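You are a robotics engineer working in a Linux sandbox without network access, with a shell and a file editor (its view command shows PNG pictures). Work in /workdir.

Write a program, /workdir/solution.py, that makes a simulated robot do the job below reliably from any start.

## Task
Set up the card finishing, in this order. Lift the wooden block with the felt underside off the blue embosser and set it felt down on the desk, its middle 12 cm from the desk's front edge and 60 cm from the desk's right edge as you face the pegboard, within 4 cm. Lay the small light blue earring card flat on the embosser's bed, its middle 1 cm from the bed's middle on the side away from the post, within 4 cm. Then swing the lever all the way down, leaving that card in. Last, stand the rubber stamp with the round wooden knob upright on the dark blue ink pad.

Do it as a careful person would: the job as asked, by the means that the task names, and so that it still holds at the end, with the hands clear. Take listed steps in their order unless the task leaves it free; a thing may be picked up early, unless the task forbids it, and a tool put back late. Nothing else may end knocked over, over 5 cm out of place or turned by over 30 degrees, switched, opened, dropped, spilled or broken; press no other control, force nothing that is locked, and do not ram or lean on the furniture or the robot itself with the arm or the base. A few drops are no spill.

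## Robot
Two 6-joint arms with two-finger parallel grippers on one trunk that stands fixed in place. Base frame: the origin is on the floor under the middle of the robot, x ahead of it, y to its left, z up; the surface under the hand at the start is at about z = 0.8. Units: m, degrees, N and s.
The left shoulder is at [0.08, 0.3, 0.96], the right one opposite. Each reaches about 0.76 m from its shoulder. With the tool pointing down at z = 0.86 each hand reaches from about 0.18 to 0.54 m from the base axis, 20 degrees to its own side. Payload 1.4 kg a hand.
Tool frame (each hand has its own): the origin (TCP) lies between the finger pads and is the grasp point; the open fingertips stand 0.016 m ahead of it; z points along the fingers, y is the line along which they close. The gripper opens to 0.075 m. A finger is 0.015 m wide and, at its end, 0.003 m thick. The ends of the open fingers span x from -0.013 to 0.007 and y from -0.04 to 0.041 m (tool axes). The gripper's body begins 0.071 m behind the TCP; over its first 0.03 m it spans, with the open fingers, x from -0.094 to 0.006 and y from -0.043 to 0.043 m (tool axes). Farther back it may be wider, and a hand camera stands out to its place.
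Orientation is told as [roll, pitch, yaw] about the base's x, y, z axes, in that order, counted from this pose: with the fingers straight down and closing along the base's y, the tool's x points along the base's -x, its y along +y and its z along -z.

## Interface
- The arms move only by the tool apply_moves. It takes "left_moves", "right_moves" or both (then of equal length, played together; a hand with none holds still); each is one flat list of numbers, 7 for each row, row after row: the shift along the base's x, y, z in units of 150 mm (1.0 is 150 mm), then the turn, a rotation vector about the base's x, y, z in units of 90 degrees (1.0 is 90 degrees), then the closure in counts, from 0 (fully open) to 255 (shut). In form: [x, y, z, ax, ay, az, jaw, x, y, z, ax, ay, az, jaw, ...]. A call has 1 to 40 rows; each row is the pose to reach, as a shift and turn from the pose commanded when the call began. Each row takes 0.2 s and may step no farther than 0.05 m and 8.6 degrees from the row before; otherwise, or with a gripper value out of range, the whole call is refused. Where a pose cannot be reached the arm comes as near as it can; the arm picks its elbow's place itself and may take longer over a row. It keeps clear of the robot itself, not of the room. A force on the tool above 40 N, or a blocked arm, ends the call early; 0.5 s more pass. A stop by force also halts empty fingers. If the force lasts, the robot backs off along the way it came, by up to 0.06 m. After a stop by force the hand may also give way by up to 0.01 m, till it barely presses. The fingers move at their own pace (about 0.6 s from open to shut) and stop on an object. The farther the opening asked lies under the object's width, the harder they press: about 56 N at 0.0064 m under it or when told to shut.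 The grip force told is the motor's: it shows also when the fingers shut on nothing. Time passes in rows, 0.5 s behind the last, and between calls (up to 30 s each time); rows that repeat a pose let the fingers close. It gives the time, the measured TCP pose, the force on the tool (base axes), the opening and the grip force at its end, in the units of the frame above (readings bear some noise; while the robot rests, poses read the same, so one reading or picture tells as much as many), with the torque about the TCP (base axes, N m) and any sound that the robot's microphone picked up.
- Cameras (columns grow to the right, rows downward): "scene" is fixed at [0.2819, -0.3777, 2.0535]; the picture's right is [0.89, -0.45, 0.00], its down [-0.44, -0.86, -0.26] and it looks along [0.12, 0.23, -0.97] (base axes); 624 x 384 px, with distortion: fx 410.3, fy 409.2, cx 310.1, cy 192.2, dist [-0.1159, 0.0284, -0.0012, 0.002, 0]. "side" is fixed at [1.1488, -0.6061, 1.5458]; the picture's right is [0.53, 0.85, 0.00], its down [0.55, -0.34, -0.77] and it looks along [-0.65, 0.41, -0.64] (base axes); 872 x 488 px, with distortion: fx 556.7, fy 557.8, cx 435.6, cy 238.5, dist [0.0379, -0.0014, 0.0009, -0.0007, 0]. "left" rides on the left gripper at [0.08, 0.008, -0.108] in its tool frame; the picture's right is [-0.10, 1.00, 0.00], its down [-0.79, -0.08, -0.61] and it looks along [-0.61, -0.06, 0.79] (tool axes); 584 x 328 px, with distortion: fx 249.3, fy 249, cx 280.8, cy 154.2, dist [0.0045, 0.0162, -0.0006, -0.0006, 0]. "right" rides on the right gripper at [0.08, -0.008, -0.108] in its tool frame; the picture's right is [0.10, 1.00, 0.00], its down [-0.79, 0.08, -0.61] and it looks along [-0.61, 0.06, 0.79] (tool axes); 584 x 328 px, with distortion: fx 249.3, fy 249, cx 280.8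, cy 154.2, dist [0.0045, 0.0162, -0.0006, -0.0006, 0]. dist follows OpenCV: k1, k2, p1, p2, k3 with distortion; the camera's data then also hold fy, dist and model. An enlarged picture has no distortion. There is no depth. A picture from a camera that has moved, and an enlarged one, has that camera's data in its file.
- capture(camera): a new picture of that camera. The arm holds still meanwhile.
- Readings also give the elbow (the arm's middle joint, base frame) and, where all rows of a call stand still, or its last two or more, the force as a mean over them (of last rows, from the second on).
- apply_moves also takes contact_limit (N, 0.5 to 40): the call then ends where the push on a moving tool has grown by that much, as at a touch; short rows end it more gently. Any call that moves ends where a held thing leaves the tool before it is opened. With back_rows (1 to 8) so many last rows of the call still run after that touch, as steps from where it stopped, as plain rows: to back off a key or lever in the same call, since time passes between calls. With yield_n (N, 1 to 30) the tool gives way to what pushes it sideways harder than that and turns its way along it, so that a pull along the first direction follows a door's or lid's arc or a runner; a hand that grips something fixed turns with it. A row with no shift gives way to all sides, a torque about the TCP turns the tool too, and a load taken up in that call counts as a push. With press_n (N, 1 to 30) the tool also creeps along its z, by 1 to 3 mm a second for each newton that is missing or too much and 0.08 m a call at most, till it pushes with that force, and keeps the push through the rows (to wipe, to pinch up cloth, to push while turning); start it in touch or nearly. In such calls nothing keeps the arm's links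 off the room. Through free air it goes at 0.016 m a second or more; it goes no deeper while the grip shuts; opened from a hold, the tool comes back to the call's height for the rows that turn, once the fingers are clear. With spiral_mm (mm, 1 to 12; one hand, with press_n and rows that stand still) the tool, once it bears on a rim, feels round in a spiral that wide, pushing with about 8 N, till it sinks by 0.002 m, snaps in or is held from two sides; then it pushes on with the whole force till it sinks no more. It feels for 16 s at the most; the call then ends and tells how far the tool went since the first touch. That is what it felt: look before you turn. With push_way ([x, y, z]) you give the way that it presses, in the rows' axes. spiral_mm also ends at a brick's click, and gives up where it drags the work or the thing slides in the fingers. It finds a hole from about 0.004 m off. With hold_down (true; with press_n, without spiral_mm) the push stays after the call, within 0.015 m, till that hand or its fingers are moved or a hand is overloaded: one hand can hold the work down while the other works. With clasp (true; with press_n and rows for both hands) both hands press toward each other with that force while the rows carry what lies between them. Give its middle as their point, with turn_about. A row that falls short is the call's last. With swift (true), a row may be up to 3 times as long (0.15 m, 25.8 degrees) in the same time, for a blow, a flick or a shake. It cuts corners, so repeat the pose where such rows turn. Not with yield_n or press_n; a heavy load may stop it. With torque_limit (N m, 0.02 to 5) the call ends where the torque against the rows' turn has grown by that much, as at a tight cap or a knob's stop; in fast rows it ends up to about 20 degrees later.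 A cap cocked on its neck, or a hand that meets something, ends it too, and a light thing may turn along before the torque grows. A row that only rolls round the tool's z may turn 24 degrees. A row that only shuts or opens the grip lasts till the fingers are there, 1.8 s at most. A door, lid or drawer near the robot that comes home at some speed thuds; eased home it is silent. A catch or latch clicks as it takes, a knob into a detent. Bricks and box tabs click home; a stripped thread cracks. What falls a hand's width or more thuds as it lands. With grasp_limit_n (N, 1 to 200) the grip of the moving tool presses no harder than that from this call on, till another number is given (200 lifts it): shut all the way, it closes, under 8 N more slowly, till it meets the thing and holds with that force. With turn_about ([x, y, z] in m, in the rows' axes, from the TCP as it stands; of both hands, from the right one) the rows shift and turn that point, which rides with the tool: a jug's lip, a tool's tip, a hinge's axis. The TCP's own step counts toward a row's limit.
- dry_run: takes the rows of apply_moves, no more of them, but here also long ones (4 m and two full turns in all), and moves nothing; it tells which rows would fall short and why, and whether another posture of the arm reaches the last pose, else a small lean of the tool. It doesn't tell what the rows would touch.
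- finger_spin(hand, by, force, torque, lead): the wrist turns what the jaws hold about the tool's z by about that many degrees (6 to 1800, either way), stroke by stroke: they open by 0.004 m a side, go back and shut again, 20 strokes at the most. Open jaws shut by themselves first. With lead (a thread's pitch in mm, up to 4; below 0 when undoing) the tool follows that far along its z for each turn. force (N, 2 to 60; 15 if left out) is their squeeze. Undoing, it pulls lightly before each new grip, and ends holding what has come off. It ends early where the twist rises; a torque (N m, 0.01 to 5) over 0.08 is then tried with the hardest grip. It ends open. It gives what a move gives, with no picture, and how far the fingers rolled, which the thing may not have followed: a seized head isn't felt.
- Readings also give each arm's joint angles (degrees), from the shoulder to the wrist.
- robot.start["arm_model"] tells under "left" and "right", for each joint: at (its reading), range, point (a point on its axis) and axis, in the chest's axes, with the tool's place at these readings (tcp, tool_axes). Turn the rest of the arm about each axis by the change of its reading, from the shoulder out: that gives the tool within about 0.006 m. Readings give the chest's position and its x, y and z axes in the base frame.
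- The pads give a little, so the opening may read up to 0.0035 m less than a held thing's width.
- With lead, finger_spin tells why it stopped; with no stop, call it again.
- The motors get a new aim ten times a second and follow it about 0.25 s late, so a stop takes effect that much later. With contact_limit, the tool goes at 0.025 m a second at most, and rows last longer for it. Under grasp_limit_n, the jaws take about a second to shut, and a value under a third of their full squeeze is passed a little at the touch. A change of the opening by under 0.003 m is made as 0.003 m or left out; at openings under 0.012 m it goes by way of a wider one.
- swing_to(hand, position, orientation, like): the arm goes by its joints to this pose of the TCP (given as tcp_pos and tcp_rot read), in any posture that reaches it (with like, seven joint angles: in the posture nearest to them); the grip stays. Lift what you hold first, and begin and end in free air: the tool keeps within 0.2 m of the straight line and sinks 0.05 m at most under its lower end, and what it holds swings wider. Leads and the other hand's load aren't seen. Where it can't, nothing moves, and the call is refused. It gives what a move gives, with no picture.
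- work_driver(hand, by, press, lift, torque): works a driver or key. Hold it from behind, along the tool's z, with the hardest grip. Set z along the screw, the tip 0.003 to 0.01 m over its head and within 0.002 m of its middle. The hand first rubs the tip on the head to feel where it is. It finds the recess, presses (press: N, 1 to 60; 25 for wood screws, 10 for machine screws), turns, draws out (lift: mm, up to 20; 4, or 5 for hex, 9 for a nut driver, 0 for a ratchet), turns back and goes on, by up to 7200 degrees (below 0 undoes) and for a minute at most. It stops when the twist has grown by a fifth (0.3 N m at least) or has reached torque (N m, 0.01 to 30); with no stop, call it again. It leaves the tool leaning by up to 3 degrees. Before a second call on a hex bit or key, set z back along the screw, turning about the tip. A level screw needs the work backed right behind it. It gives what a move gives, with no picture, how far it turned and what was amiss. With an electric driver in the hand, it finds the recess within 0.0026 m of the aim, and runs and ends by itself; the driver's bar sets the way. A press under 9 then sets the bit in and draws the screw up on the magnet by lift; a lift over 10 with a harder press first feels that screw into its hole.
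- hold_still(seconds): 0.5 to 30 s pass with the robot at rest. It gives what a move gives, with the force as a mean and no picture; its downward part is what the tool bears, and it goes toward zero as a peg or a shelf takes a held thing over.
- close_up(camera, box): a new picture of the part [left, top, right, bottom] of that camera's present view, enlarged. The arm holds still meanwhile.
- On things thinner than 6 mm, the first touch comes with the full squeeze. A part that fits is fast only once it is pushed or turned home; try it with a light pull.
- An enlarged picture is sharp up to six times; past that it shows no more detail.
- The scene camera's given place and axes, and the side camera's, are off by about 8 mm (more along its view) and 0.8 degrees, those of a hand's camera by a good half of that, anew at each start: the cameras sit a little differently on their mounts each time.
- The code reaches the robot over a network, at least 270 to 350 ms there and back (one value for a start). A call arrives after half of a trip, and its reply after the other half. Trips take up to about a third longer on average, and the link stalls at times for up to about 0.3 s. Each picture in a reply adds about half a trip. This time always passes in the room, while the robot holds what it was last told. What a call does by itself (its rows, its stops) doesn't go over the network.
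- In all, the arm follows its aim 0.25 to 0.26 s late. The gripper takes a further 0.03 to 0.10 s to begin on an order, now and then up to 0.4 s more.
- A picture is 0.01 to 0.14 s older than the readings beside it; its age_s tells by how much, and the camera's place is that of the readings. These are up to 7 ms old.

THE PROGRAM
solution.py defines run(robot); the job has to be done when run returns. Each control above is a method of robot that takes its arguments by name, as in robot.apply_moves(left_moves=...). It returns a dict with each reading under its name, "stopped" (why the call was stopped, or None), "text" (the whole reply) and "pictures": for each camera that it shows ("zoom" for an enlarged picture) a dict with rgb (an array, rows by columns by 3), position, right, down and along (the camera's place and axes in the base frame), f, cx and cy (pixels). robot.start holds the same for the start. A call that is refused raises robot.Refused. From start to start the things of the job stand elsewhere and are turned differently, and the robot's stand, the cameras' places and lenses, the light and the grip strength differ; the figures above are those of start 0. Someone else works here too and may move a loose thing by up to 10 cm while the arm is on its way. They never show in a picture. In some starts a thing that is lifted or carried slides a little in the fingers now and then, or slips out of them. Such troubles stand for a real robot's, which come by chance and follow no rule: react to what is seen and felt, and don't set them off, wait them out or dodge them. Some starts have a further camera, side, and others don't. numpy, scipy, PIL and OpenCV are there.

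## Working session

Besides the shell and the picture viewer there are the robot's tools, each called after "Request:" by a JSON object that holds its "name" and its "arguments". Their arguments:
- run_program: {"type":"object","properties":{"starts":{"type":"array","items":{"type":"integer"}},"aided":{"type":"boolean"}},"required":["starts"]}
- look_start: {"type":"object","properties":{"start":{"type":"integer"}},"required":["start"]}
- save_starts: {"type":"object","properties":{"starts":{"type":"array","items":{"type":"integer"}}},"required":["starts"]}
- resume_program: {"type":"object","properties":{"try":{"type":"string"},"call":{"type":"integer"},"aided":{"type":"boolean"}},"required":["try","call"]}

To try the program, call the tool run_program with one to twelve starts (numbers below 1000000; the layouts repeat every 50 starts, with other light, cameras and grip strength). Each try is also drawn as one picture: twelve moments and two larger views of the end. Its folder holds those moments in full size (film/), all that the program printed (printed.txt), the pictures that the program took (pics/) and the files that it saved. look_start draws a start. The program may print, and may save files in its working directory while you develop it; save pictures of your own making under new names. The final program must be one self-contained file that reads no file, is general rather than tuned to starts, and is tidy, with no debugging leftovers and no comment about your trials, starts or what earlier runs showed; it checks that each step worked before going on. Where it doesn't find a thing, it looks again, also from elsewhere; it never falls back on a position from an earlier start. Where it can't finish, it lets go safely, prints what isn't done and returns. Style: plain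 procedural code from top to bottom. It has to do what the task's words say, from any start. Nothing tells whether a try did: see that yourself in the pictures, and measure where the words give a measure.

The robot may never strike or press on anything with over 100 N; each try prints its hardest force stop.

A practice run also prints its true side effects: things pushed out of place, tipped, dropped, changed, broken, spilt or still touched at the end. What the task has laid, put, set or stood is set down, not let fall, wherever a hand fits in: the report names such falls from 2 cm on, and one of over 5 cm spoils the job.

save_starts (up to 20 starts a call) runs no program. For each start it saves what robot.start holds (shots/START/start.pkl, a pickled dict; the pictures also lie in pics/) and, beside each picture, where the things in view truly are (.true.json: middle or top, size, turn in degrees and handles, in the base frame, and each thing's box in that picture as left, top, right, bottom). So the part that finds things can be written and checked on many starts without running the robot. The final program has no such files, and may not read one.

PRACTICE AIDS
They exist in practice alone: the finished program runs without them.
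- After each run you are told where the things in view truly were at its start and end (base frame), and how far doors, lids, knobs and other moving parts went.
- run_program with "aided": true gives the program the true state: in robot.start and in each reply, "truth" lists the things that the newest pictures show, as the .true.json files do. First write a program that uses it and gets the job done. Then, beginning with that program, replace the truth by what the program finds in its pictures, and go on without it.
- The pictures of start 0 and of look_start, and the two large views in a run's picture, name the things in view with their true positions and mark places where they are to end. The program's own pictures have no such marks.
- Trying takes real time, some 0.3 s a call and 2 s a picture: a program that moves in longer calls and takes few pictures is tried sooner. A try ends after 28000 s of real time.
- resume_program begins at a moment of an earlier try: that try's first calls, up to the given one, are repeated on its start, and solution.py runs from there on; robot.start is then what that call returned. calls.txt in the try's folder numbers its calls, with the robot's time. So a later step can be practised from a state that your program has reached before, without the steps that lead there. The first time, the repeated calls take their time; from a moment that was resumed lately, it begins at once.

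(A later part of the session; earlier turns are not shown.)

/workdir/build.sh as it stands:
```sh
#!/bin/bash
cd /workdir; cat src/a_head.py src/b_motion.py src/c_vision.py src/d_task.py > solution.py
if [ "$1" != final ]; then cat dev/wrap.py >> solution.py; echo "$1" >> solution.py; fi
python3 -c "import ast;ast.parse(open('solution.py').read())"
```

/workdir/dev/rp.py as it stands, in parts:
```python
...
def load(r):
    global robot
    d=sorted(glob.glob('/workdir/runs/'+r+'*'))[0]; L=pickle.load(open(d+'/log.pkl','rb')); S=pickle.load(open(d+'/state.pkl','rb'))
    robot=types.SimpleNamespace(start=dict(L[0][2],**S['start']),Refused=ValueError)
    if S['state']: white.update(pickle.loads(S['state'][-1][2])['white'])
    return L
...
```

```bash
cd /workdir && cat src/a_head.py src/b_motion.py
```

```text
"""Card finishing: block off the embosser, card in, lever down, stamp onto the ink pad.

The fixed camera gives the layout. The arms are soft and their readings are off by
up to some centimetres, so each grasp and push is aimed with that hand's own camera.
Lengths are in metres and angles in degrees.
"""
import itertools

import cv2
import numpy as np
from scipy.optimize import least_squares
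from scipy.spatial.transform import Rotation

DESK_Z = 0.8
UP = np.array([0.0, 0.0, 1.0])
TIP = np.array([0.0, 0.0, 0.016])      # the fingertips in the tool frame
OPEN = 0.075

robot = None
now = {}        # the latest readings
aim = {}        # per hand: the commanded position and orientation
jaw = {}        # per hand: the commanded opening
white = {}      # per camera: the logarithm of the desk's colour
mount = {}      # per hand: how far its camera sits from the given place (tool frame)
world = {}      # where the desk's edges and the things were last seen


# ---------------------------------------------------------------- geometry

def turn(vector):
    """Rotation matrix of a rotation vector."""
    return cv2.Rodrigues(np.radians(np.asarray(vector, float)))[0]


def turn_vector(matrix):
    return Rotation.from_matrix(matrix).as_rotvec(degrees=True)


def heading(yaw):
    return np.array([np.cos(np.radians(yaw)), np.sin(np.radians(yaw)), 0.0])


def half_turn(angle):
    """The same line's angle between -90 and 90."""
    return (angle + 90) % 180 - 90


def apart(a, b):
    """Horizontal distance."""
    return float(np.hypot(a[0] - b[0], a[1] - b[1]))


def at_height(point, z):
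    return np.array([point[0], point[1], z])


def placed(thing, points):
    """Points of a thing's own frame in the base frame."""
    return thing['at'] + points @ turn([0, 0, thing['yaw']]).T


def pose(hand):
    """Measured position and orientation of the tool."""
    rot = Rotation.from_euler('xyz', now[hand + '_tcp_rot'], degrees=True).as_matrix()
    return np.array(now[hand + '_tcp_pos']), rot @ np.diag([-1.0, 1.0, -1.0])


def down(yaw, lean=0):
    """Fingers down and leaning toward yaw; the camera looks that way too."""
    return turn([0, 0, yaw]) @ turn([0, -lean, 0]) @ np.diag([-1.0, 1.0, -1.0])


def sideways(yaw, dip):
    """Fingers toward yaw, dipping below the level, one above the other; the camera is on their left."""
    return down(yaw, 90 - dip) @ turn([0, 0, 90])


def rounded_box(size, centre, radius=0.0, pitch=0.0):
    """Points that span a box with rounded edges."""
    corners = np.array(list(itertools.product((-1, 1), repeat=3))) * (np.array(size) / 2 - radius)
    if radius:
        ways = np.array([w for w in itertools.product(range(-2, 3), repeat=3) if any(w)], float)
        ways /= np.linalg.norm(ways, axis=1, keepdims=True)
        corners = (corners[:, None] + radius * ways).reshape(-1, 3)
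    return np.unique(corners.round(5), axis=0) @ turn([0, pitch, 0]).T + centre


# The embosser's frame: origin under the middle of its plate, x toward the post.
BED_Z = 0.012
PIVOT = np.array([0.051, 0.0, 0.030])
HANDLE = rounded_box((0.033, 0.030, 0.0105), (-0.004, 0, 0.1215), 0.0035, 49)
RIDGE = HANDLE[HANDLE[:, 2].argmax()] * [1, 0, 1]
CARD_SPOT = np.array([-0.015, 0.0, BED_Z])      # 1 cm from the bed's middle, away from the post

# Each thing as convex parts with their colours, standing on z = 0, long side along x.
SHAPES = {
    'card': [('light blue', rounded_box((0.060, 0.045, 0.001), (0, 0, 0.0005)))],
    'block': [('wood', rounded_box((0.070, 0.040, 0.023), (0, 0, 0.0225), 0.004))],
    'pad': [('dark blue', rounded_box((0.085, 0.060, 0.014), (0, 0, 0.007), 0.002))],
    'stamp': [('wood', rounded_box((0.058, 0.029, 0.011), (0, 0, 0.013), 0.002)),
              ('wood', rounded_box((0.030, 0.030, 0.030), (0, 0, 0.063), 0.015)),
              ('wood', rounded_box((0.014, 0.014, 0.050), (0, 0, 0.038), 0.007))],
    'embosser': [('blue', rounded_box((0.130, 0.144, BED_Z), (0, 0, BED_Z / 2), 0.002)),
                 ('black', HANDLE)],
}

# A finger's cross sections: z, its reach along -x, its thickness (tool frame).
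FINGER = [(0.016, -0.006, 0.003), (0.0, -0.017, 0.007), (-0.033, -0.044, 0.022), (-0.06, -0.095, 0.03)]

# What to keep clear of: boxes by their low and high corners, in each thing's frame.
BOXES = {
    'embosser': [((-0.065, -0.072, 0), (0.065, 0.072, BED_Z)), ((0.005, -0.02, 0.03), (0.065, 0.02, 0.09)),
                 ((-0.02, -0.016, 0.09), (0.04, 0.016, 0.138))],
    'block': [((-0.035, -0.02, 0), (0.035, 0.02, 0.034))],
    'pad': [((-0.043, -0.03, 0), (0.043, 0.03, 0.015))],
    'stamp': [((-0.031, -0.016, 0), (0.031, 0.016, 0.02)), ((-0.015, -0.015, 0.02), (0.015, 0.015, 0.078))],
}


# ---------------------------------------------------------------- the arms

STIFFNESS = np.array([60, 85, 1, 80, 10.5, 10, 10])         # N m a radian
FRICTION = np.array([0.2, 0.8, 0, 0.5, 0.3, 0.3, 0.5])      # how far each joint trails its command


def call(control, **arguments):
    reply = getattr(robot, control)(**arguments)
    now.update(reply)
    return reply


def joints(hand):
    return np.array(now[hand + '_joint angles'], float)


def chain(hand, angles):
    """The tool's position and orientation at these joint angles, and each joint's axis and a point on it."""
    model = robot.start['arm_model'][hand]
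    rot, origin = np.transpose(robot.start['chest axes']), np.array(robot.start['chest position'])
    axes, points = [], []
    for axis, point, change in zip(np.array(model['axis']), np.array(model['point']), angles - model['at']):
        axes.append(rot @ axis)
        points.append(origin + rot @ point)
        step = turn(axis * change)
        origin, rot = origin + rot @ (point - step @ point), rot @ step
    return origin + rot @ model['tcp'], rot @ np.transpose(model['tool_axes']), np.array(axes), np.array(points)


def solve(hand, position, rot):
    """Joint angles for a pose, and the least room that a joint has left (below 0: out of reach)."""
    model = robot.start['arm_model'][hand]
    low, high = np.transpose(model['range'])
    angles = np.array([bearing(hand, position) * np.sign(model['axis'][0][2]), 30, 0, 90, 30, 90, 0], float)
    for _ in range(60):
        reached, turned, axes, points = chain(hand, angles)
        miss = np.r_[position - reached, 0.2 * np.radians(turn_vector(rot @ turned.T))]
        if np.linalg.norm(miss) < 1e-4:
            return angles, min(angles[3] - 20, np.minimum(angles - low, high - angles)[high > low].min())
        jacobian = np.c_[np.cross(axes, reached - points), 0.2 * axes].T
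        step = np.degrees(jacobian.T @ np.linalg.solve(jacobian @ jacobian.T + 1e-5 * np.eye(6), miss))
        angles = np.clip(angles + step * min(1, 25 / np.abs(step).max()), low, high)
    return angles, -1


def shoulder(hand):
    return np.add(robot.start['chest position'], robot.start['arm_model'][hand]['point'][0])


def bearing(hand, point):
    """The direction from the shoulder to a point."""
    x, y = point[:2] - shoulder(hand)[:2]
    return np.degrees(np.arctan2(y, x))


def play(hand, path, hold=3, **options):
    """Sends the tool along a list of poses and keeps track of the commanded pose."""
    path = list(path) + [path[-1]] * hold
    closure = round(255 * (1 - jaw[hand] / OPEN))
    while path:
        position, rot = aim[hand]
        rows = []
        while path and len(rows) < 40 and np.linalg.norm(turn_vector(path[0][1] @ rot.T)) < 160:
            aim[hand] = path.pop(0)
            rows.append([*(aim[hand][0] - position) / 0.15, *turn_vector(aim[hand][1] @ rot.T) / 90, closure])
        try:
            reply = call('apply_moves', **{hand + '_moves': [float(v) for row in rows for v in row]}, **options)
        except robot.Refused:
            aim[hand] = position, rot
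            raise
        if reply['stopped']:
            aim[hand] = pose(hand)
            raise RuntimeError(reply['stopped'])


def eased(count):
    return (1 - np.cos(np.pi * np.arange(1, count + 1) / count)) / 2


def line(hand, position, rot, step):
    """Rows from the commanded pose straight to another, gently started and ended."""
    start, start_rot = aim[hand]
    rotation = turn_vector(rot @ start_rot.T)
    count = int(1.6 * max(np.linalg.norm(position - start) / step, np.linalg.norm(rotation) / 8)) + 1
    return [(start + share * (position - start), turn(share * rotation) @ start_rot) for share in eased(count)]


def move(hand, position, rot, step=0.03, within=None):
    """Goes straight to a pose, leading each joint by its friction; with within, till the reading is that near."""
    goal, room = solve(hand, position, rot)
    if room == -1:
        raise RuntimeError('a pose is out of reach')
    for attempt in range(4):
        way = np.sign(goal - joints(hand)) * (np.abs(goal - joints(hand)) > 0.12)
        lead = way * FRICTION
        if attempt:
            trail = solve(hand, *aim[hand])[0] - joints(hand)
            lead = np.where(way == 0, trail, way * np.maximum(FRICTION, way * trail))
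        play(hand, line(hand, *chain(hand, goal + lead)[:2], step))
        if within is None or np.linalg.norm(pose(hand)[0] - position) < within:
            return


def swing(hand, position, rot):
    """A long move through free air by the joints, never dipping under the straight line."""
    start, (goal, room) = solve(hand, *aim[hand])[0], solve(hand, position, rot)
    if room == -1:
        raise RuntimeError('a pose is out of reach')
    for count in itertools.count(3, 2):
        path = [aim[hand]]
        for share in eased(count):
            point, turned = chain(hand, start + share * (goal - start))[:2]
            path.append((at_height(point, max(point[2], (1 - share) * aim[hand][0][2] + share * position[2])), turned))
        if all(np.linalg.norm(b[0] - a[0]) < 0.045 and np.linalg.norm(turn_vector(b[1] @ a[1].T)) < 8.3
               for a, b in zip(path, path[1:])):
            return play(hand, path[1:])


def reset_aim(hand):
    """Pressing can shift the commanded pose by an unknown amount; in free air this sets it anew."""
    call('swing_to', hand=hand, position=now[hand + '_tcp_pos'], orientation=now[hand + '_tcp_rot'],
         like=now[hand + '_joint angles'])
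    aim[hand] = pose(hand)


def grip(hand, opening, force=200):
    jaw[hand] = opening
    play(hand, [aim[hand]], hold=0, grasp_limit_n=force)


def holds(hand, width):
    return abs(now[hand + '_finger_gap'] - width) < 0.007 and now[hand + '_gripper_force'] > 4


def set_down(hand, position, rot):
    """Lowers what the hand holds till it stands, then takes the push off."""
    for depth in (0.01, 0.02, 0.03):
        move(hand, position - depth * UP, rot, step=0.005)
        if pose(hand)[0][2] > position[2] - depth + 0.006:
            return play(hand, line(hand, *pose(hand), 0.005))
    raise RuntimeError('nothing took the weight')


def box_distance(points, names):
    """Distance of points from the named things, below 0 inside them."""
    least = np.full(points.shape[:-1], 1.0)
    for name in names:
        if world.get(name):
            local = (points - world[name]['at']) @ turn([0, 0, world[name]['yaw']])
            for low, high in BOXES[name]:
                out = np.maximum(low - local, local - high)
                least = np.minimum(least, np.linalg.norm(np.maximum(out, 0), axis=-1) + np.minimum(out.max(axis=-1), 0))
    return least


def hand_points(opening):
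    """Points all over the fingers, the gripper's body and its camera, in the tool frame."""
    heights, backs, thicknesses = np.array(FINGER)[::-1].T
    points = [(x, side * (opening / 2 + y), z) for z in np.linspace(-0.06, 0.005, 6) for side in (-1, 1)
              for x in np.linspace(np.interp(z, heights, backs), 0.006, 4)
              for y in (0, np.interp(z, heights, thicknesses))]
    points += itertools.product(np.linspace(-0.094, 0.006, 6), np.linspace(-0.05, 0.05, 6), (-0.07, -0.1))
    points += itertools.product(np.linspace(0.03, 0.105, 4), (-0.025, 0, 0.025), (-0.097, -0.135))
    return np.array(points)


def choose(hand, points, orientations, opening, avoid, back=0.08):
    """The first orientation in which the hand reaches the points, also from farther back, clear of things."""
    body = hand_points(opening)
    for rot in orientations:
        stations = [point - distance * rot[:, 2] for point in points for distance in (0, back)]
        if (all(box_distance(station + body @ rot.T, avoid).min() > 0.006 for station in stations)
                and all(solve(hand, station, rot)[1] > 5 for station in stations)):
            return rot
    raise RuntimeError('no way to get the hand there')


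def rise(hand, height):
    """Draws the hand back along its fingers, then up, as well as it can reach."""
    position, rot = pose(hand)
    back = position - rot[:, 2] * min(0.06, (height - position[2]) / max(-rot[2, 2], 0.1))
    for point in (back, at_height(back, height)):
        if pose(hand)[0][2] < height - 0.01:
            play(hand, line(hand, *chain(hand, solve(hand, point, rot)[0])[:2], 0.025))


def travel(hand, position, rot):
    """Gets the empty hand to a pose above the desk, over whatever stands in the way."""
    body = hand_points(OPEN)
    here = pose(hand)
    low = min(here[0][2], position[2])
    for height in (low, max(low, DESK_Z + 0.12), max(low, DESK_Z + 0.2)):
        stations = [here] + [(at_height(p, max(p[2], height)), r) for p, r in (here, (position, rot))] + [(position, rot)]
        angles = [solve(hand, *station)[0] for station in stations]
        swept = np.array([point + body @ turned.T for a, b in zip(angles, angles[1:])
                          for point, turned, _, _ in (chain(hand, a + s * (b - a)) for s in np.linspace(0, 1, 12))])
        if swept[12:24, :, 2].min() > DESK_Z + 0.02 and box_distance(swept[12:24], BOXES).min() > 0.03:
            break
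    for station in angles[1:]:
        if np.abs(station - joints(hand)).max() > 3 or station is angles[-1]:
            swing(hand, *chain(hand, station)[:2])


def park(hand):
    """Takes the arm beside the robot, out of the fixed camera's way."""
    yaw = 80 * np.sign(shoulder(hand)[1])
    place = at_height(shoulder(hand) + 0.3 * heading(yaw), DESK_Z + 0.2)
    if apart(pose(hand)[0], place) > 0.03:
        rise(hand, DESK_Z + 0.13)
        travel(hand, place, down(yaw, 10))


def way_round(start, goal, avoid, margin):
    """The point to head for on the desk so as to get from start to goal past the named things."""
    edge = front_x(start[1])
    vias = [at_height((edge + x, y), DESK_Z) for x in np.arange(0.045, 0.27, 0.01)
            for y in np.arange(min(start[1], goal[1]) - 0.08, max(start[1], goal[1]) + 0.08, 0.01)]
    vias = np.array([at_height(goal, DESK_Z)] + [via for via in vias if apart(via, start) > 0.03])
    cost = 0.02 * (np.arange(len(vias)) > 0)
    for end in (start, goal):
        legs = at_height(end, DESK_Z) - vias
        crowding = np.maximum(margin - box_distance(vias + np.linspace(0, 1, 40)[:, None, None] * legs, avoid), 0)
        cost += np.linalg.norm(legs, axis=1) * (1 + 400 * crowding.mean(axis=0))
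    return at_height(vias[cost.argmin()], goal[2])
```

```bash
cd /workdir && cat src/c_vision.py dev/wrap.py dev/res.sh dev/lev.sh dev/rp.py dev/show.py; tail -5 solution.py
```

```text
# ---------------------------------------------------------------- pictures

def project(picture, points):
    """Pixels of points in the base frame; far outside the picture where they can't be seen."""
    axes = np.array([picture['right'], picture['down'], picture['along']])
    local = (points - np.array(picture['position'])) @ axes.T
    depth = np.maximum(local[..., 2], 1e-3)
    x, y = np.clip(local[..., 0] / depth, -2, 2), np.clip(local[..., 1] / depth, -2, 2)
    k1, k2, p1, p2, k3 = picture.get('dist', np.zeros(5))
    r2 = x * x + y * y
    radial = np.where(r2 < 2.2, 1 + r2 * (k1 + r2 * (k2 + r2 * k3)), 3)
    u = x * radial + 2 * p1 * x * y + p2 * (r2 + 2 * x * x)
    v = y * radial + 2 * p2 * x * y + p1 * (r2 + 2 * y * y)
    return np.stack([picture['f'] * u + picture['cx'],
                     picture.get('fy', picture['f']) * v + picture['cy']], axis=-1)


def sample(image, pixels):
    return cv2.remap(image, pixels.astype(np.float32), None, cv2.INTER_LINEAR)


def fill(shape, outlines):
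    """Mask of the convex hulls of some sets of pixels."""
    mask = np.zeros(shape[:2], np.uint8)
    for pixels in outlines:
        hull = cv2.convexHull(np.round(pixels * 16).astype(np.int32))
        cv2.fillConvexPoly(mask, hull, 1, shift=4)
    return mask


def ramp(value, zero, one):
    return np.clip((value - zero) / (one - zero), 0, 1)


def desk_colour(rgb):
    """The desk is the brightest large area of a picture."""
    image = cv2.GaussianBlur(rgb.astype(np.float32), (0, 0), 1.0)
    grey = image.mean(axis=2)
    bright = grey >= np.percentile(grey, 75)
    usable = (grey > 0.75 * np.percentile(grey, 85)) & (image.max(axis=2) < 250)
    colour = np.median(np.log(image[usable if usable.sum() > 500 else bright] + 8), axis=0)
    return colour - colour.mean() + np.log(np.median(grey[bright]) + 8)


def finger_parts(hand, sections):
    """The two fingers as they stand now, in the tool frame."""
    half = max(now[hand + '_finger_gap'], 0) / 2
    return [np.array([(x, side * (half + y), z) for z, back, thickness in sections
                      for x in (0.006, back) for y in (0, thickness)]) for side in (-1, 1)]


def measure_mount(picture, hand):
    """Where the hand's camera really sits, from where it sees the two fingertips."""
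    grid = np.array(list(itertools.product(np.arange(-22, 22.5, 0.5), repeat=2)))
    position, rot = pose(hand)
    shifts = []
    for finger in finger_parts(hand, FINGER[:2]):
        points, normals, _ = outline_points(picture, [('black', finger)], lambda p: position + p @ rot.T)
        pixels = project(picture, position + points @ rot.T)
        near_tip = pixels[:, 1] < pixels[:, 1].min() + 22
        pixels, normals = pixels[near_tip] + grid[:, None], 1.5 * normals[near_tip]
        contrast = sample(picture['tone'], pixels + normals) / (sample(picture['tone'], pixels - normals) + 0.1)
        score = np.tanh(np.log(contrast.mean(axis=2) + 0.01) / 0.25).mean(axis=1)
        if score.max() < 0.5:
            return None
        shifts.append(grid[score.argmax()])
    if np.abs(shifts[0] - shifts[1]).max() > 12:
        return None
    tips = position + np.array([part.mean(axis=0) for part in finger_parts(hand, FINGER[:2])]) @ rot.T
    target = project(picture, tips) + shifts
    return least_squares(lambda d: np.r_[(project(picture, tips - rot @ d) - target).ravel(), d / 0.006],
                         np.zeros(3), x_scale=0.001).x


def read_colours(picture, camera):
    """Adds to a picture how well each pixel matches each colour, and which pixels show the room."""
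    picture = dict(picture, camera=camera)
    image = cv2.GaussianBlur(picture['rgb'].astype(np.float32), (0, 0), 0.9)
    red, green, blue = np.moveaxis(np.log(image + 8) - white[camera].astype(np.float32), 2, 0)
    light = picture['light'] = (red + green + blue) / 3
    picture['tone'] = np.sqrt(image)
    bluish = ramp(blue - red, -0.08, 0.25) * ramp(blue - red, 1.0, 0.8) * (image[..., 0] < 248)
    picture['light blue'] = bluish * ramp(light, -1.5, -1.2)
    picture['blue'] = np.maximum(ramp(blue - red, -0.05, 0.08) * ramp(light, -0.25, -0.5),
                                 0.7 * ramp(blue - red, -0.3, -0.15) * ramp(light, -0.9, -1.2))
    picture['dark blue'] = bluish * ramp(light, -0.2, -0.5) * ramp(blue - green, 0.06, 0.18)
    picture['wood'] = ramp(red - blue, 0.2, 0.45) * ramp(green - blue, 0.06, 0.18) * ramp(red - green, 0.02, 0.07)
    picture['black'] = ramp(light, -0.6, -1.0) * ramp(green - red, 0.12, 0.04) * ramp(red - blue, 0.4, 0.25)
    picture['free'] = np.ones(light.shape, np.float32)
    if camera in ('left', 'right'):
        if mount.get(camera) is None and now[camera + '_finger_gap'] > 0.03:
            mount[camera] = measure_mount(picture, camera)
        picture['tcp'], rot = pose(camera)
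        if mount.get(camera) is not None:
            picture['position'] = picture['position'] + rot @ mount[camera]
        fingers = fill(light.shape, [project(picture, picture['tcp'] + part @ rot.T)
                                     for part in finger_parts(camera, FINGER)])
        fingers[int(0.72 * len(fingers)):] = 1
        picture['free'] -= cv2.dilate(fingers, np.ones((9, 9), np.uint8))
    return picture


def top_view(picture, image, xs, ys, z):
    """An image as seen from above on the level z; rows go along x and columns along y."""
    x, y = np.meshgrid(xs, ys, indexing='ij')
    return sample(image, project(picture, np.dstack([x, y, np.full(x.shape, z)])))


def search(picture, name, near, reach, yaws):
    """Best place and turn of a thing's outline around a point, and its score from 0 to 1."""
    colour = SHAPES[name][0][0]
    parts = [points for part_colour, points in SHAPES[name] if part_colour == colour]
    cell, eye = 0.002, np.array(picture['position'])
    level = near[2] + parts[0][:, 2].max()
    templates = []
    for yaw in yaws:
        rays = [near + points @ turn([0, 0, yaw]).T - eye for points in parts]
        templates.append([(eye + ray * ((level - eye[2]) / np.minimum(ray[:, 2:], -0.02)) - near)[:, 1::-1] / cell
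                          for ray in rays])
    half = int(min(max(np.abs(part).max() for template in templates for part in template), 90)) + 6
    steps = (np.ones(2) * reach / cell).astype(int)
    xs, ys = (near[i] + cell * np.arange(-half - steps[i], half + steps[i] + 1) for i in (0, 1))
    view = top_view(picture, (picture[colour] - 0.5) * picture['free'], xs, ys, level)
    best = (-1, near, 0)
    for yaw, template in zip(yaws, templates):
        inside = fill((2 * half + 1,) * 2, [part + half for part in template])
        ring = cv2.dilate(inside, np.ones((9, 9), np.uint8)) - inside
        kernel = (inside / inside.sum() - ring / max(ring.sum(), 1)).astype(np.float32)
        _, score, _, (column, row) = cv2.minMaxLoc(cv2.matchTemplate(view, kernel, cv2.TM_CCORR))
        if score > best[0]:
            best = (score, near + cell * np.array([row - steps[0], column - steps[1], 0]), yaw)
    return best


def outline_points(picture, parts, place):
    """Points along the visible outline of the parts: in the thing's frame, their outward ways, their colours."""
    hulls = []
    for _, points in parts:
        pixels = project(picture, place(points)).astype(np.float32)
        order = cv2.convexHull(pixels, returnPoints=False).ravel()
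        hulls.append((points[order], pixels[order]))
    points, normals, colours = [], [], []
    for index, (corners, pixels) in enumerate(hulls):
        sides = np.roll(pixels, -1, axis=0) - pixels
        lengths = np.linalg.norm(sides, axis=1)
        ends = np.cumsum(lengths)
        for distance in (np.arange(64) + 0.5) / 64 * ends[-1]:
            i = np.searchsorted(ends, distance)
            share = 1 - (ends[i] - distance) / lengths[i]
            pixel = tuple(map(float, pixels[i] + share * sides[i]))
            if all(cv2.pointPolygonTest(other, pixel, True) < -2 for _, other in hulls[index + 1:]) and all(
                    cv2.pointPolygonTest(other, pixel, True) < -2
                    for (colour, _), (_, other) in zip(parts, hulls[:index]) if colour == parts[index][0]):
                points.append(corners[i] + share * (corners[(i + 1) % len(corners)] - corners[i]))
                normals.append(np.array([sides[i, 1], -sides[i, 0]]) / lengths[i])
                colours.append(parts[index][0])
    return np.array(points), np.array(normals), np.array(colours)


def fit(picture, parts, start, yaw, height_doubt):
    """Fits a thing's outline to the picture's edges.

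    A hand's camera is also allowed a tilt about the tool, so that the result is
    the thing's true offset from the tool, added to the tool's reading.
    """
    centre = picture.get('tcp', start)
    doubt = np.array([1, 1, height_doubt, 90, 3.5, 3.5, 0.6] if 'tcp' in picture
                     else [1, 1, 1e-4, 90, 0.01, 0.01, 1.0])
    first = np.r_[start, yaw, 0, 0, 0]

    def place(points, state):
        return centre + (state[:3] + points @ turn([0, 0, state[3]]).T - centre) @ turn([*state[4:6], 0]).T

    state = first
    per_metre = picture['f'] / np.linalg.norm(start - picture['position'])
    for window in (0.009, 0.006, 0.004, 0.0025, 0.0025):
        points, normals, colours = outline_points(picture, parts, lambda p: place(p, state))
        pixels = project(picture, place(points, state))
        span = max(3, int(window * per_metre))
        steps = np.arange(-span - 3, span + 4)
        across = pixels[:, None] + steps[:, None] * normals[:, None]
        tone = sample(picture['tone'], across)
        match = sum(sample(picture[c], across) * (colours == c)[:, None] for c in set(colours))
        free = sample(picture['free'], across)
        drop = np.clip(match[:, :-6] - match[:, 6:], 0, 1) * (free[:, :-6] * free[:, 6:] > 0.99)
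        edge = np.linalg.norm(tone[:, 4:-2] - tone[:, 2:-4], axis=2)
        strength = drop * np.sqrt(edge) * np.exp(-0.5 * (steps[3:-3] / span) ** 2)
        peak = strength.argmax(axis=1)
        good = drop[np.arange(len(peak)), peak] > 0.3
        if good.sum() < 12:
            return None
        weight = edge ** 3 * (np.abs(np.arange(2 * span + 1) - peak[:, None]) <= 2) + 1e-9
        edges = pixels + normals * ((weight * steps[3:-3]).sum(axis=1) / weight.sum(axis=1))[:, None]

        def misses(trial):
            return ((project(picture, place(points, trial)) - edges) * normals).sum(axis=1)[good] + trial[6]

        def cost(trial):
            miss = misses(trial) / (span / 3)
            return np.r_[0.6 * np.sign(miss) * np.sqrt(np.log1p(miss ** 2)), (trial - first) / doubt]

        state = least_squares(cost, state, x_scale=[1e-3] * 3 + [1] * 4, max_nfev=12).x
    agreeing = np.sum(np.abs(misses(state)) < max(1.5, 0.0012 * per_metre))
    visible = max(np.sum(free[:, span + 3] > 0.99), 1)
    return dict(at=state[:3], yaw=state[3], tilt=state[4:6], bias=state[6],
                agree=agreeing / visible, visible=visible / len(points))


def locate(picture, name, near, reach, height_doubt=0.008):
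    """The thing's place ('at', under its middle) and 'yaw' in a picture, or None."""
    yaws = np.arange(-40, 41, 5) if name == 'embosser' else np.arange(-90, 90, 7.5)
    score, start, yaw = search(picture, name, np.asarray(near, float), reach, yaws)
    if apart(start, near) > 0.02:
        score, start, yaw = search(picture, name, start, 0.02, yaws)
    starts = [(start, yaw + quarter) for quarter in ((0, 90) if name in ('card', 'pad') else (0,)) if score > 0.25]
    if world.get(name) and apart(world[name]['at'], near) < 0.01:
        starts.append((near, world[name]['yaw']))
    fits = [fit(picture, SHAPES[name], start, yaw, height_doubt) for start, yaw in starts]
    fits = [found for found in fits if found and found['agree'] > 0.55 and found['visible'] > 0.4]
    return max(fits, key=lambda found: found['agree'] * found['visible'], default=None)


def without(picture, *names):
    """The picture with some known things masked out."""
    outlines = [project(picture, placed(world[name], 1.1 * rounded_box(np.subtract(high, low), np.add(low, high) / 2)))
                for name in names if world.get(name) for low, high in BOXES[name]]
    return dict(picture, free=picture['free'] * (1 - fill(picture['free'].shape, outlines)))


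def levelled(picture, found):
    """A hand's picture with the tilt taken out that the fit of a thing has shown."""
    back = turn([*found['tilt'], 0]).T
    return dict(picture, position=picture['tcp'] + back @ (picture['position'] - picture['tcp']),
                **{axis: back @ picture[axis] for axis in ('right', 'down', 'along')})


def desk_edge(picture, start, way, length, reach):
    """The desk's straight edge near a line, which has the desk on its left.

    Gives a point of the edge and its direction, or None.
    """
    along, across = np.arange(0, length, 0.004), np.arange(-reach, reach, 0.001)
    inward = np.cross(UP, way)
    pixels = project(picture, start + along[:, None, None] * way + across[:, None] * inward)
    light, free = sample(picture['light'], pixels), sample(picture['free'], pixels) > 0.99
    rise = np.zeros(light.shape)
    rise[:, 4:-4] = np.tanh((light[:, 8:] - light[:, :-8]) / 0.7) * (free[:, 8:] & free[:, :-8])
    rise *= np.roll(light, -8, axis=1) > -0.9
    rows, best = np.arange(len(along))[:, None], (0, None)
    for slope in np.arange(-0.1, 0.1, 0.002 / length):
        columns = np.arange(len(across)) + np.round(slope * (along - length / 2) / 0.001).astype(int)[:, None]
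        columns = columns.clip(0, len(across) - 1)
        total = rise[rows, columns].sum(axis=0)
        if total.max() > best[0]:
            best = (total.max(), columns[:, total.argmax()])
    if best[0] < 12:
        return None
    columns = (best[1][:, None] + np.arange(-5, 6)).clip(1, len(across) - 2)
    shine = np.exp(light)
    steepness = np.maximum(shine[rows, columns + 1] - shine[rows, columns - 1], 1e-6) ** 3
    offsets = (steepness * across[columns]).sum(axis=1) / steepness.sum(axis=1)
    good = rise[rows[:, 0], best[1]] > 0.4
    middle = along[good].mean()
    offset, slope = least_squares(lambda line: (line[0] + line[1] * (along - middle) - offsets)[good],
                                  [np.median(offsets[good]), 0], loss='soft_l1', f_scale=0.001).x
    return start + middle * way + offset * inward, (way + slope * inward) / np.hypot(1, slope)




# ================= dev wrapper
import pickle, time, traceback, os
np.set_printoptions(precision=4, suppress=True, linewidth=220)
LOG=[]; TR={}; _f=open('log.txt','w'); STATE=[]
def P(*a): print(*a,file=_f,flush=True)
NAMES={'card':'earring card','block':'felt wiping block','pad':'ink pad','stamp':'rubber stamp','embosser':'card embosser'}
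def mm(v): return '['+' '.join('%.0f'%(x*1e3) for x in v)+']'
def tru(n):
    t=TR.get(NAMES[n]); return '' if not t else '%s%s y%.0f t%s'%(n,mm(t['centre']),t['yaw'],t.get('tilt'))
_call=call
def call(control,**k):
    o=_call(control,**k); TR.update({t['name']:t for t in o.get('truth') or []})
    LOG.append((control,k,o))
    if o.get('stopped'): P('#%d STOPPED'%(len(LOG)-1),o['stopped'])
    if 'pictures' in o and o['pictures']: k['tag']=CUR[0]; k['mount']=dict(mount); k['world']={a:b for a,b in world.items() if a!='scene'}
    return o
CUR=['']
def _wrap(name,after,before=None):
    f=globals()[name]
    def g(*a,**k):
        if before: before(*a,**k)
        r=f(*a,**k)
        if after: after(r,*a,**k)
        return r
    globals()[name]=g
def _mv(r,hand,position,rot,*a,**k):
    p,R=pose(hand); P(' #%d move'%(len(LOG)-1),mm(position),'err',mm(p-position),'%.0f'%np.linalg.norm(turn_vector(R@rot.T)),'*' if k.get('within') else '', tru(HELD[0]) if HELD[0] and now[hand+'_gripper_force']>4 else '')
HELD=['']
def _loc(r,picture,name,near,*a,**k):
    t=TR.get(NAMES[name]); e=''
    if t and r: e='err '+mm(r['at']-np.r_[t['centre'][:2],t['foot_top_z'][0]])+' yaw %.0f'%half_turn(r['yaw']-t['yaw']-(90 if name in('card','embosser') else 0))
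    if picture['camera']!='scene' or not r or r['agree']<.7 or (t and apart(r['at'],t['centre'])>.035): P(' #%d %s sees %s'%(len(LOG)-1,picture['camera'],name),'NONE' if not r else '%s y%.0f tilt %.0f %.0f a%.2f v%.2f %s'%(mm(r['at']),r['yaw'],*r['tilt'],r['agree'],r['visible'],e))
    LOG[-1][1].setdefault('found',[]).append((name,r,np.array(near)))
def _step(n):
    def b(*a,**k):
        CUR[0]=n; P('== %s #%d t=%.0f'%(n,len(LOG)-1,now['clock']),*[x for x in a if np.isscalar(x)]); HELD[0]={'move_block':'block','pinch_card':'card','put_card_on_bed':'card','stand_stamp':'stamp'}.get(n,'')
        STATE.append((n,len(LOG)-1,pickle.dumps(dict(clock=now['clock'],aim=aim,jaw=jaw,white=white,mount=mount,world={a:b for a,b in world.items() if a!='scene'},args=a))))
    return b
_wrap('move',_mv); _wrap('locate',_loc)
_wrap('grip',lambda r,h,o,**k:P(' #%d grip %.3f ->'%(len(LOG)-1,o),now[h+'_finger_gap'],now[h+'_gripper_force'],tru(HELD[0]) if HELD[0] else ''))
_wrap('drag',lambda r,h,p,s,*a:P(' #%d drag'%(len(LOG)-1),mm(p),mm(s),tru('card')))
_wrap('travel',lambda r,h,p,R:P(' #%d travel'%(len(LOG)-1),h,mm(p),'err',mm(pose(h)[0]-p),'q',np.round(joints(h)).astype(int)))
def _push(r,h,path):
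    t=TR.get('embosser lever',{}); P('  #%d push'%(len(LOG)-1),'tip',mm(fingertip(h)),'true',t.get('now'),mm(t.get('pivot',[0,0])[:2]),'F',np.round(now[h+'_contact_force']).astype(int),'dq',np.round(solve(h,*aim[h])[0]-joints(h)).astype(int)[[3,4,5]],'g %.1f %.0f'%(now[h+'_finger_gap']*1e3,now[h+'_gripper_force']))
_wrap('push',_push)
for n in [n for n in ('begin','move_block','slide_card_near_edge','slide_card_over_edge','pinch_card','put_card_on_bed','swing_lever','stand_stamp','let_go','nudge_card','raise_stamp') if n in globals()]: _wrap(n,None,_step(n))
_run=run
def run(given):
    LOG.append(('start',{},given.start)); TR.update({t['name']:t for t in given.start.get('truth') or []})
    try:
        if 'RESUME' in globals():
            src,n,steps=RESUME; global robot; import glob
            Ds=[pickle.load(open(f,'rb')) for f in glob.glob('/workdir/runs/%s*/state.pkl'%src)]
            C=[(D,pickle.loads(x[2])) for D in Ds for x in D['state'] if x[0]==n]
            D,s=min(C,key=lambda c:abs(c[1].get('clock',0)-given.start['clock']) if 'clock' in c[1] else np.abs(np.subtract(c[1]['world']['embosser']['at'][:2],TR['card embosser']['centre'][:2])).sum())
            robot=given; now.update(given.start)
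            for k in('arm_model','chest position','chest axes'): given.start[k]=D['start'][k]
            for k in('aim','jaw','white','mount','world'): globals()[k].update(s[k])
            ARGS=s['args']; exec(steps,globals(),{'ARGS':ARGS})
        elif 'ONLY' in globals():
            set_up(given); exec(ONLY,globals())
        else: _run(given)
    except Exception: P(traceback.format_exc()[-600:]); print('FAILED')
    finally:
        P('END t=%.0f'%now['clock'],*[tru(n) for n in NAMES])
        pickle.dump(dict(state=STATE,start={k:given.start[k] for k in('arm_model','chest position','chest axes')}),open('state.pkl','wb'))
        for c,k,o in LOG:
            for p in (o.get('pictures') or {}).values(): p['rgb']=cv2.imencode('.png',p['rgb'])[1]
        pickle.dump(LOG,open('log.pkl','wb'))
#!/bin/bash
# res.sh RUN STEP 'code' : builds a program that resumes RUN_start* at the first start of STEP; prints the call numbers
cd /workdir; ./build.sh "$(cat dev/x.py 2>/dev/null)
RESUME=('$1','$2','''$3''')"
for d in runs/$1*; do echo "$(basename $d) $(grep -m1 "== $2 " $d/log.txt) offset $(( $(wc -l < $d/calls.txt) - $(python3 -c "import pickle;print(len(pickle.load(open('$d/log.pkl','rb')))-1)") ))"; done
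#!/bin/bash
for d in /workdir/runs/$1*; do echo "##### $d"; sed -n '/== swing_lever/,/== stand/p' $d/log.txt | python3 -c "
import sys,re
t=sys.stdin.read(); t=re.sub(r'\n +est',' est',t); t=re.sub(r' +',' ',t); t=re.sub(r'push tip \[[^]]*\] ','',t)
for l in t.split('\n'):
    m=re.search(r'true (\S+).* F (\d+)$',l)
    if m and m[1]!='None' and float(m[1])<0.05 and int(m[2])<13 and int(m[2])>4: continue
    if ' move ' in l or 'travel' in l or 'grip ' in l: continue
    print(l)"; done
# replay helpers
import sys; sys.path.insert(0,'/workdir/dev')
for f in ('a_head','b_motion','c_vision','d_task'): exec(open(f'/workdir/src/{f}.py').read())
import pickle,time,glob,types
from mont import mont
np.set_printoptions(precision=3,suppress=True,linewidth=200)
NAMES={'card':'earring card','block':'felt wiping block','pad':'ink pad','stamp':'rubber stamp','embosser':'card embosser'}
def mm(v): return '['+' '.join('%.0f'%(x*1e3) for x in v)+']'
def true_pose(T,n):
    if n=='embosser' and NAMES[n] not in T: t=T['embosser bed']; return np.r_[t['top'][:2],.8]+[.005,0,0],0
    t=T[NAMES[n]]; return np.r_[t['centre'][:2],t['foot_top_z'][0]], t['yaw']+(90 if n in('card','embosser') else 0)
def load(r):
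    global robot
    d=sorted(glob.glob('/workdir/runs/'+r+'*'))[0]; L=pickle.load(open(d+'/log.pkl','rb')); S=pickle.load(open(d+'/state.pkl','rb'))
    robot=types.SimpleNamespace(start=dict(L[0][2],**S['start']),Refused=ValueError)
    if S['state']: white.update(pickle.loads(S['state'][-1][2])['white'])
    return L
def pic(L,i,cam=None):
    """restores the state at call i; gives picture, truth"""
    T={}
    for n,k,o in L[:i+1]:
        now.update(o); T.update({t['name']:t for t in o.get('truth') or []})
    n,k,o=L[i]; cam=cam or list(o['pictures'])[0]
    p=dict(o['pictures'][cam]); p['rgb']=cv2.imdecode(p['rgb'],1)
    mount.clear(); mount.update(k.get('mount',{})); world.clear(); world.update(k.get('world',{}))
    return read_colours(p,cam),T
def show(p,things=(),key=None,gamma=.7):
    im=(255*(p['rgb'][...,::-1]/255.)**gamma).astype(np.uint8) if key is None else np.dstack([(np.clip(p[key],0,1)*255).astype(np.uint8)]*3)
    im=np.ascontiguousarray(im)
    for n,r in things:
        if not r: continue
        c=p.get('tcp',r['at']); pl=lambda X:c+(r['at']+X@turn([0,0,r['yaw']]).T-c)@turn([*r.get('tilt',(0,0)),0]).T
        for _,x in SHAPES[n]: cv2.polylines(im,[cv2.convexHull((project(p,pl(x))*8).astype(np.int32))],True,(0,255,0),1,cv2.LINE_AA,3)
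    return im
def crop(im,u,h,size=250):
    s=h/(size/2); return cv2.warpAffine(im,np.array([[s,0,u[0]-h],[0,s,u[1]-h]]),(size,size),flags=cv2.WARP_INVERSE_MAP|cv2.INTER_CUBIC)
# show.py RUN a b [cols] : the pictures of calls a..b with what was found
import sys; exec(open('/workdir/dev/rp.py').read())
L=load(sys.argv[1]); idx=[int(x) for x in sys.argv[2].split(',')] if ',' in sys.argv[2] else range(int(sys.argv[2].split('-')[0]),min(int(sys.argv[2].split('-')[-1])+1,len(L)))
ims=[];lab=[]
for i in idx:
    if L[i][2].get('pictures'):
        p,T=pic(L,i); im=show(p,[(n,r) for n,r,_ in L[i][1].get('found',[])]); w=int(sys.argv[3]) if len(sys.argv)>3 else 500
        ims.append(cv2.resize(im,(w,int(w*im.shape[0]/im.shape[1])),interpolation=cv2.INTER_AREA)); lab.append('%d %s'%(i,L[i][1].get('tag','')))
mont(ims,'/workdir/dev/m1.png',min(len(ims),max(1,1500//w)),1,lab)
        for c,k,o in LOG:
            for p in (o.get('pictures') or {}).values(): p['rgb']=cv2.imencode('.png',p['rgb'])[1]
        pickle.dump(LOG,open('log.pkl','wb'))

RESUME=('022','swing_lever','''swing_lever()''')
```

Request:
{"name": "resume_program", "arguments": {"try": "022_start0", "call": 34, "aided": true}}

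```text
start 0: the program crashed; ended at 92 s after 0 calls; force stops 0; side effects: none; picture: runs/023_start0/film.png
truly, at the start (base frame, m): felt wiping block middle [0.545, -0.045, 0.829], turned -90.0 degrees; desk front top [0.48, -0.05, 0.8], turned -90.0 degrees; earring card middle [0.431, -0.15, 0.8], turned -35.0 degrees; embosser bed top [0.56, 0.0, 0.812], turned -90.0 degrees; embosser lever middle [0.584, 0.0, 0.88], turned to -0.0 degrees (shut 0.0, open 45.0); rubber stamp middle [0.478, 0.204, 0.839], turned 108.0 degrees; ink pad middle [0.38, 0.093, 0.807], turned 147.0 degrees; blue jar lid middle [0.665, 0.315, 0.867], turned -90.0 degrees; blue bead jar middle [0.665, 0.315, 0.835], turned -90.0 degrees; red jar lid middle [0.665, 0.24, 0.867], turned -90.0 degrees; red bead jar middle [0.665, 0.24, 0.835], turned -90.0 degrees; white jar lid middle [0.665, 0.39, 0.867], turned -90.0 degrees; white bead jar middle [0.665, 0.39, 0.835], turned -90.0 degrees; bangle middle [0.67, 0.48, 0.803], turned -90.0 degrees; card embosser middle [0.565, 0.0, 0.821], turned -90.0 degrees; wide shallow drawer middle [0.543, -0.039, 0.698], slid to 0.0 (shut 0.0, open 0.36)
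truly, at the end (base frame, m): felt wiping block middle [0.469, -0.238, 0.817], turned -91.0 degrees; desk front top [0.48, -0.05, 0.8], turned -90.0 degrees; earring card middle [0.431, -0.15, 0.8], turned -35.0 degrees; embosser bed top [0.56, 0.0, 0.812], turned -90.0 degrees; embosser lever middle [0.584, 0.0, 0.88], turned to -0.0 degrees (shut 0.0, open 45.0); rubber stamp middle [0.478, 0.204, 0.839], turned 108.0 degrees; ink pad middle [0.38, 0.093, 0.807], turned 147.0 degrees
truly, parts that move: embosser lever turns from 0 (shut) to 45 (open) degrees: -0 at the start, -0 to -0 on the way, -0 at the end; wide shallow drawer slides from 0 (shut) to 360 (open) mm: 0 at the start, 0 to 0 on the way, 0 at the end; right top drawer slides from 0 (shut) to 360 (open) mm: 0 at the start, 0 to 0 on the way, 0 at the end; tare key slides from 0 (shut) to 2 (open) mm: -0 at the start, -0 to -0 on the way, -0 at the end
FAILED
Traceback (most recent call last):
  File "solution.py", line 1131, in run
    P('END t=%.0f'%now['clock'],*[tru(n) for n in NAMES])
                   ~~~^^^^^^^^^
KeyError: 'clock'
```

```bash
cd /workdir && cat runs/023_start0/log.txt; ls runs/022_start0 runs/023_start0; ls runs | tail -8
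```

```text
^^^^^^^^^^^^^^^^^^^^^^^^^^^^^^^^^^^^^^^^^^^^^^^^^^^^^^^^^^^^^^^^^^^^^^^^^^^^^^^^^^^^^^^^^^^^^^^^^^^^^^^^^^^^^^^^^^^^^^^^^^^^^^^^^^^^^^^^^^^^^^^^^^^^^^^^^^^^^^^^^
  File "solution.py", line 1121, in <lambda>
    D,s=min(C,key=lambda c:abs(c[1].get('clock',0)-given.start['clock']) if 'clock' in c[1] else np.abs(np.subtract(c[1]['world']['embosser']['at'][:2],TR['card embosser']['centre'][:2])).sum())
                                                                                                                                                        ~~^^^^^^^^^^^^^^^^^
KeyError: 'card embosser'

runs/022_start0:
calls.txt
film
film.png
log.pkl
log.txt
pics
printed.txt
solution.py
state.pkl

runs/023_start0:
calls.txt
film
film.png
log.txt
pics
printed.txt
solution.py
019_start35
019_start8
020_start35
021_start35
022_start0
022_start20
022_start8
023_start0
```

```bash
cd /workdir && python3 - <<'E'
s=open('dev/wrap.py').read()
s=s.replace("TR['card embosser']['centre'][:2]","(TR.get('card embosser') or TR.get('embosser bed') or TR.get('embosser lever'))['centre'][:2]")
open('dev/wrap.py','w').write(s)
E
python3 - <<'E'
import pickle
L=pickle.load(open('/workdir/runs/022_start0/log.pkl','rb'))
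for i in (32,33,34,35):
    print(i,L[i][0],[ (t['name'],list(t.keys())[:6]) for t in L[i][2].get('truth') or []][:20])
E
dev/res.sh 022 swing_lever 'swing_lever()'
```

```text
32 apply_moves [('felt wiping block', ['name', 'centre', 'size', 'yaw', 'tilt', 'foot_top_z']), ('desk front', ['name', 'top', 'size', 'yaw']), ('earring card', ['name', 'centre', 'size', 'yaw', 'tilt', 'foot_top_z']), ('embosser bed', ['name', 'top', 'size', 'yaw']), ('embosser lever', ['name', 'centre', 'handles', 'moves', 'axis', 'pivot']), ('rubber stamp', ['name', 'centre', 'size', 'yaw', 'tilt', 'foot_top_z']), ('ink pad', ['name', 'centre', 'size', 'yaw', 'tilt', 'foot_top_z'])]
33 apply_moves [('felt wiping block', ['name', 'centre', 'size', 'yaw', 'tilt', 'foot_top_z']), ('desk front', ['name', 'top', 'size', 'yaw']), ('earring card', ['name', 'centre', 'size', 'yaw', 'tilt', 'foot_top_z']), ('embosser bed', ['name', 'top', 'size', 'yaw']), ('embosser lever', ['name', 'centre', 'handles', 'moves', 'axis', 'pivot']), ('rubber stamp', ['name', 'centre', 'size', 'yaw', 'tilt', 'foot_top_z']), ('ink pad', ['name', 'centre', 'size', 'yaw', 'tilt', 'foot_top_z'])]
34 capture [('felt wiping block', ['name', 'centre', 'size', 'yaw', 'tilt', 'foot_top_z']), ('desk front', ['name', 'top', 'size', 'yaw']), ('earring card', ['name', 'centre', 'size', 'yaw', 'tilt', 'foot_top_z']), ('embosser bed', ['name', 'top', 'size', 'yaw']), ('embosser lever', ['name', 'centre', 'handles', 'moves', 'axis', 'pivot']), ('rubber stamp', ['name', 'centre', 'size', 'yaw', 'tilt', 'foot_top_z']), ('ink pad', ['name', 'centre', 'size', 'yaw', 'tilt', 'foot_top_z'])]
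35 apply_moves [('felt wiping block', ['name', 'centre', 'size', 'yaw', 'tilt', 'foot_top_z']), ('desk front', ['name', 'top', 'size', 'yaw']), ('earring card', ['name', 'centre', 'size', 'yaw', 'tilt', 'foot_top_z']), ('embosser bed', ['name', 'top', 'size', 'yaw']), ('embosser lever', ['name', 'centre', 'handles', 'moves', 'axis', 'pivot']), ('rubber stamp', ['name', 'centre', 'size', 'yaw', 'tilt', 'foot_top_z']), ('ink pad', ['name', 'centre', 'size', 'yaw', 'tilt', 'foot_top_z'])]
022_start0 == swing_lever #34 t=91 offset 0
022_start20 == swing_lever #31 t=80 offset 0
022_start8 == swing_lever #30 t=76 offset 0
```

```bash
cd /workdir && sed -i "s/(TR.get('card embosser') or TR.get('embosser bed') or TR.get('embosser lever'))/(TR.get('card embosser') or TR.get('embosser lever'))/" dev/wrap.py && dev/res.sh 022 swing_lever 'swing_lever()'
```

```text
022_start0 == swing_lever #34 t=91 offset 0
022_start20 == swing_lever #31 t=80 offset 0
022_start8 == swing_lever #30 t=76 offset 0
```

Request:
{"name": "resume_program", "arguments": {"try": "022_start0", "call": 34, "aided": true}}

```text
start 0: the program ran to its end; ended at 136 s after 23 calls; force stops 0; side effects: none; picture: runs/024_start0/film.png
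truly, at the start (base frame, m): felt wiping block middle [0.545, -0.045, 0.829], turned -90.0 degrees; desk front top [0.48, -0.05, 0.8], turned -90.0 degrees; earring card middle [0.431, -0.15, 0.8], turned -35.0 degrees; embosser bed top [0.56, 0.0, 0.812], turned -90.0 degrees; embosser lever middle [0.584, 0.0, 0.88], turned to -0.0 degrees (shut 0.0, open 45.0); rubber stamp middle [0.478, 0.204, 0.839], turned 108.0 degrees; ink pad middle [0.38, 0.093, 0.807], turned 147.0 degrees; blue jar lid middle [0.665, 0.315, 0.867], turned -90.0 degrees; blue bead jar middle [0.665, 0.315, 0.835], turned -90.0 degrees; red jar lid middle [0.665, 0.24, 0.867], turned -90.0 degrees; red bead jar middle [0.665, 0.24, 0.835], turned -90.0 degrees; white jar lid middle [0.665, 0.39, 0.867], turned -90.0 degrees; white bead jar middle [0.665, 0.39, 0.835], turned -90.0 degrees; bangle middle [0.67, 0.48, 0.803], turned -90.0 degrees; card embosser middle [0.565, 0.0, 0.821], turned -90.0 degrees; wide shallow drawer middle [0.543, -0.039, 0.698], slid to 0.0 (shut 0.0, open 0.36)
truly, at the end (base frame, m): felt wiping block middle [0.469, -0.238, 0.817], turned -91.0 degrees; desk front top [0.48, -0.05, 0.8], turned -90.0 degrees; earring card middle [0.431, -0.15, 0.8], turned -35.0 degrees; embosser bed top [0.56, 0.0, 0.812], turned -90.0 degrees; embosser lever middle [0.584, 0.0, 0.88], turned to -0.0 degrees (shut 0.0, open 45.0); rubber stamp middle [0.478, 0.204, 0.839], turned 108.0 degrees; ink pad middle [0.38, 0.093, 0.807], turned 147.0 degrees; card embosser middle [0.565, 0.0, 0.821], turned -90.0 degrees; wide shallow drawer middle [0.543, -0.039, 0.698], slid to 0.0 (shut 0.0, open 0.36); red jar lid middle [0.665, 0.24, 0.867], turned -90.0 degrees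; red bead jar middle [0.665, 0.24, 0.835], turned -90.0 degrees; blue jar lid middle [0.665, 0.315, 0.867], turned -90.0 degrees; blue bead jar middle [0.665, 0.315, 0.835], turned -90.0 degrees; pliers middle [0.808, -0.222, 0.808], turned -82.0 degrees; resin pendant middle [0.78, 0.24, 0.803], turned 0.0 degrees; index card middle [0.895, -0.06, 0.801], turned -90.0 degrees
truly, parts that move: embosser lever turns from 0 (shut) to 45 (open) degrees: -0 at the start, -0 to 10.1 on the way, -0 at the end; wide shallow drawer slides from 0 (shut) to 360 (open) mm: 0 at the start, 0 to 0 on the way, 0 at the end; spray bottle trigger turns from 0 (shut) to 20 (open) degrees: -0 at the start, -0 to -0 on the way, -0 at the end
FAILED
```

```bash
cd /workdir && dev/lev.sh 024
```

```text
##### /workdir/runs/024_start0
== swing_lever #0 t=92
 #4 right sees embosser [570 -4 790] y-5 tilt 0 4 a0.82 v0.94 err [5 -4 -10] yaw -5
 #6 right sees embosser [570 -3 790] y-5 tilt -0 4 a0.82 v0.73 err [5 -3 -10] yaw -5
 #11 right sees embosser [571 -3 790] y-5 tilt -0 4 a0.78 v0.69 err [6 -3 -10] yaw -5
 #14 true -0.0 [616 0] F [6 2 4] dq [2 1 1] g 6.9 0 est 1.7 slid -0.8 F 4
 #19 true 0.1 [616 0] F [-1 -1 11] dq [4 7 4] g 7.3 3 est 3.6 slid -0.6 F 14
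 #20 true 2.3 [616 0] F [ 2 0 14] dq [4 8 5] g 7.3 3 est 5.8 slid -0.4 F 16
 #21 true 7.5 [616 0] F [ 1 -1 15] dq [4 7 5] g 7.9 6 est 10.5 slid -0.4 F 18
 #22 true 10.1 [616 0] F [ 0 0 15] dq [4 7 5] g 7.6 6 est 12.9 slid -0.4 F 18
#23 STOPPED stopped in row 3 (right hand): the held thing left the tool; the commanded pose is now the measured one
done, slid = press_lever(hand, embosser)
 ~~~~~~~~~~~^^^^^^^^^^^^^^^^
 File "solution.py", line 943, in press_lever
 push(hand, line(hand, *command(force, angle), 0.012))
 ~~~~^^^^^^^^^^^^^^^^^^^^^^^^^^^^^^^^^^^^^^^^^^^^^^^^^
 File "solution.py", line 1088, in g
 r=f(*a,**k)
 File "solution.py", line 924, in push
 play(hand, path, hold=1)
 ~~~~^^^^^^^^^^^^^^^^^^^^
 File "solution.py", line 192, in play
 raise RuntimeError(reply['stopped'])
RuntimeError: stopped in row 3 (right hand): the held thing left the tool; the commanded pose is now the measured one

END t=136 card[431 -150 800] y-35 t0 block[469 -238 817] y-91 t0 pad[380 93 807] y147 t0 stamp[478 204 839] y108 t0 embosser[565 0 821] y-90 t0
```

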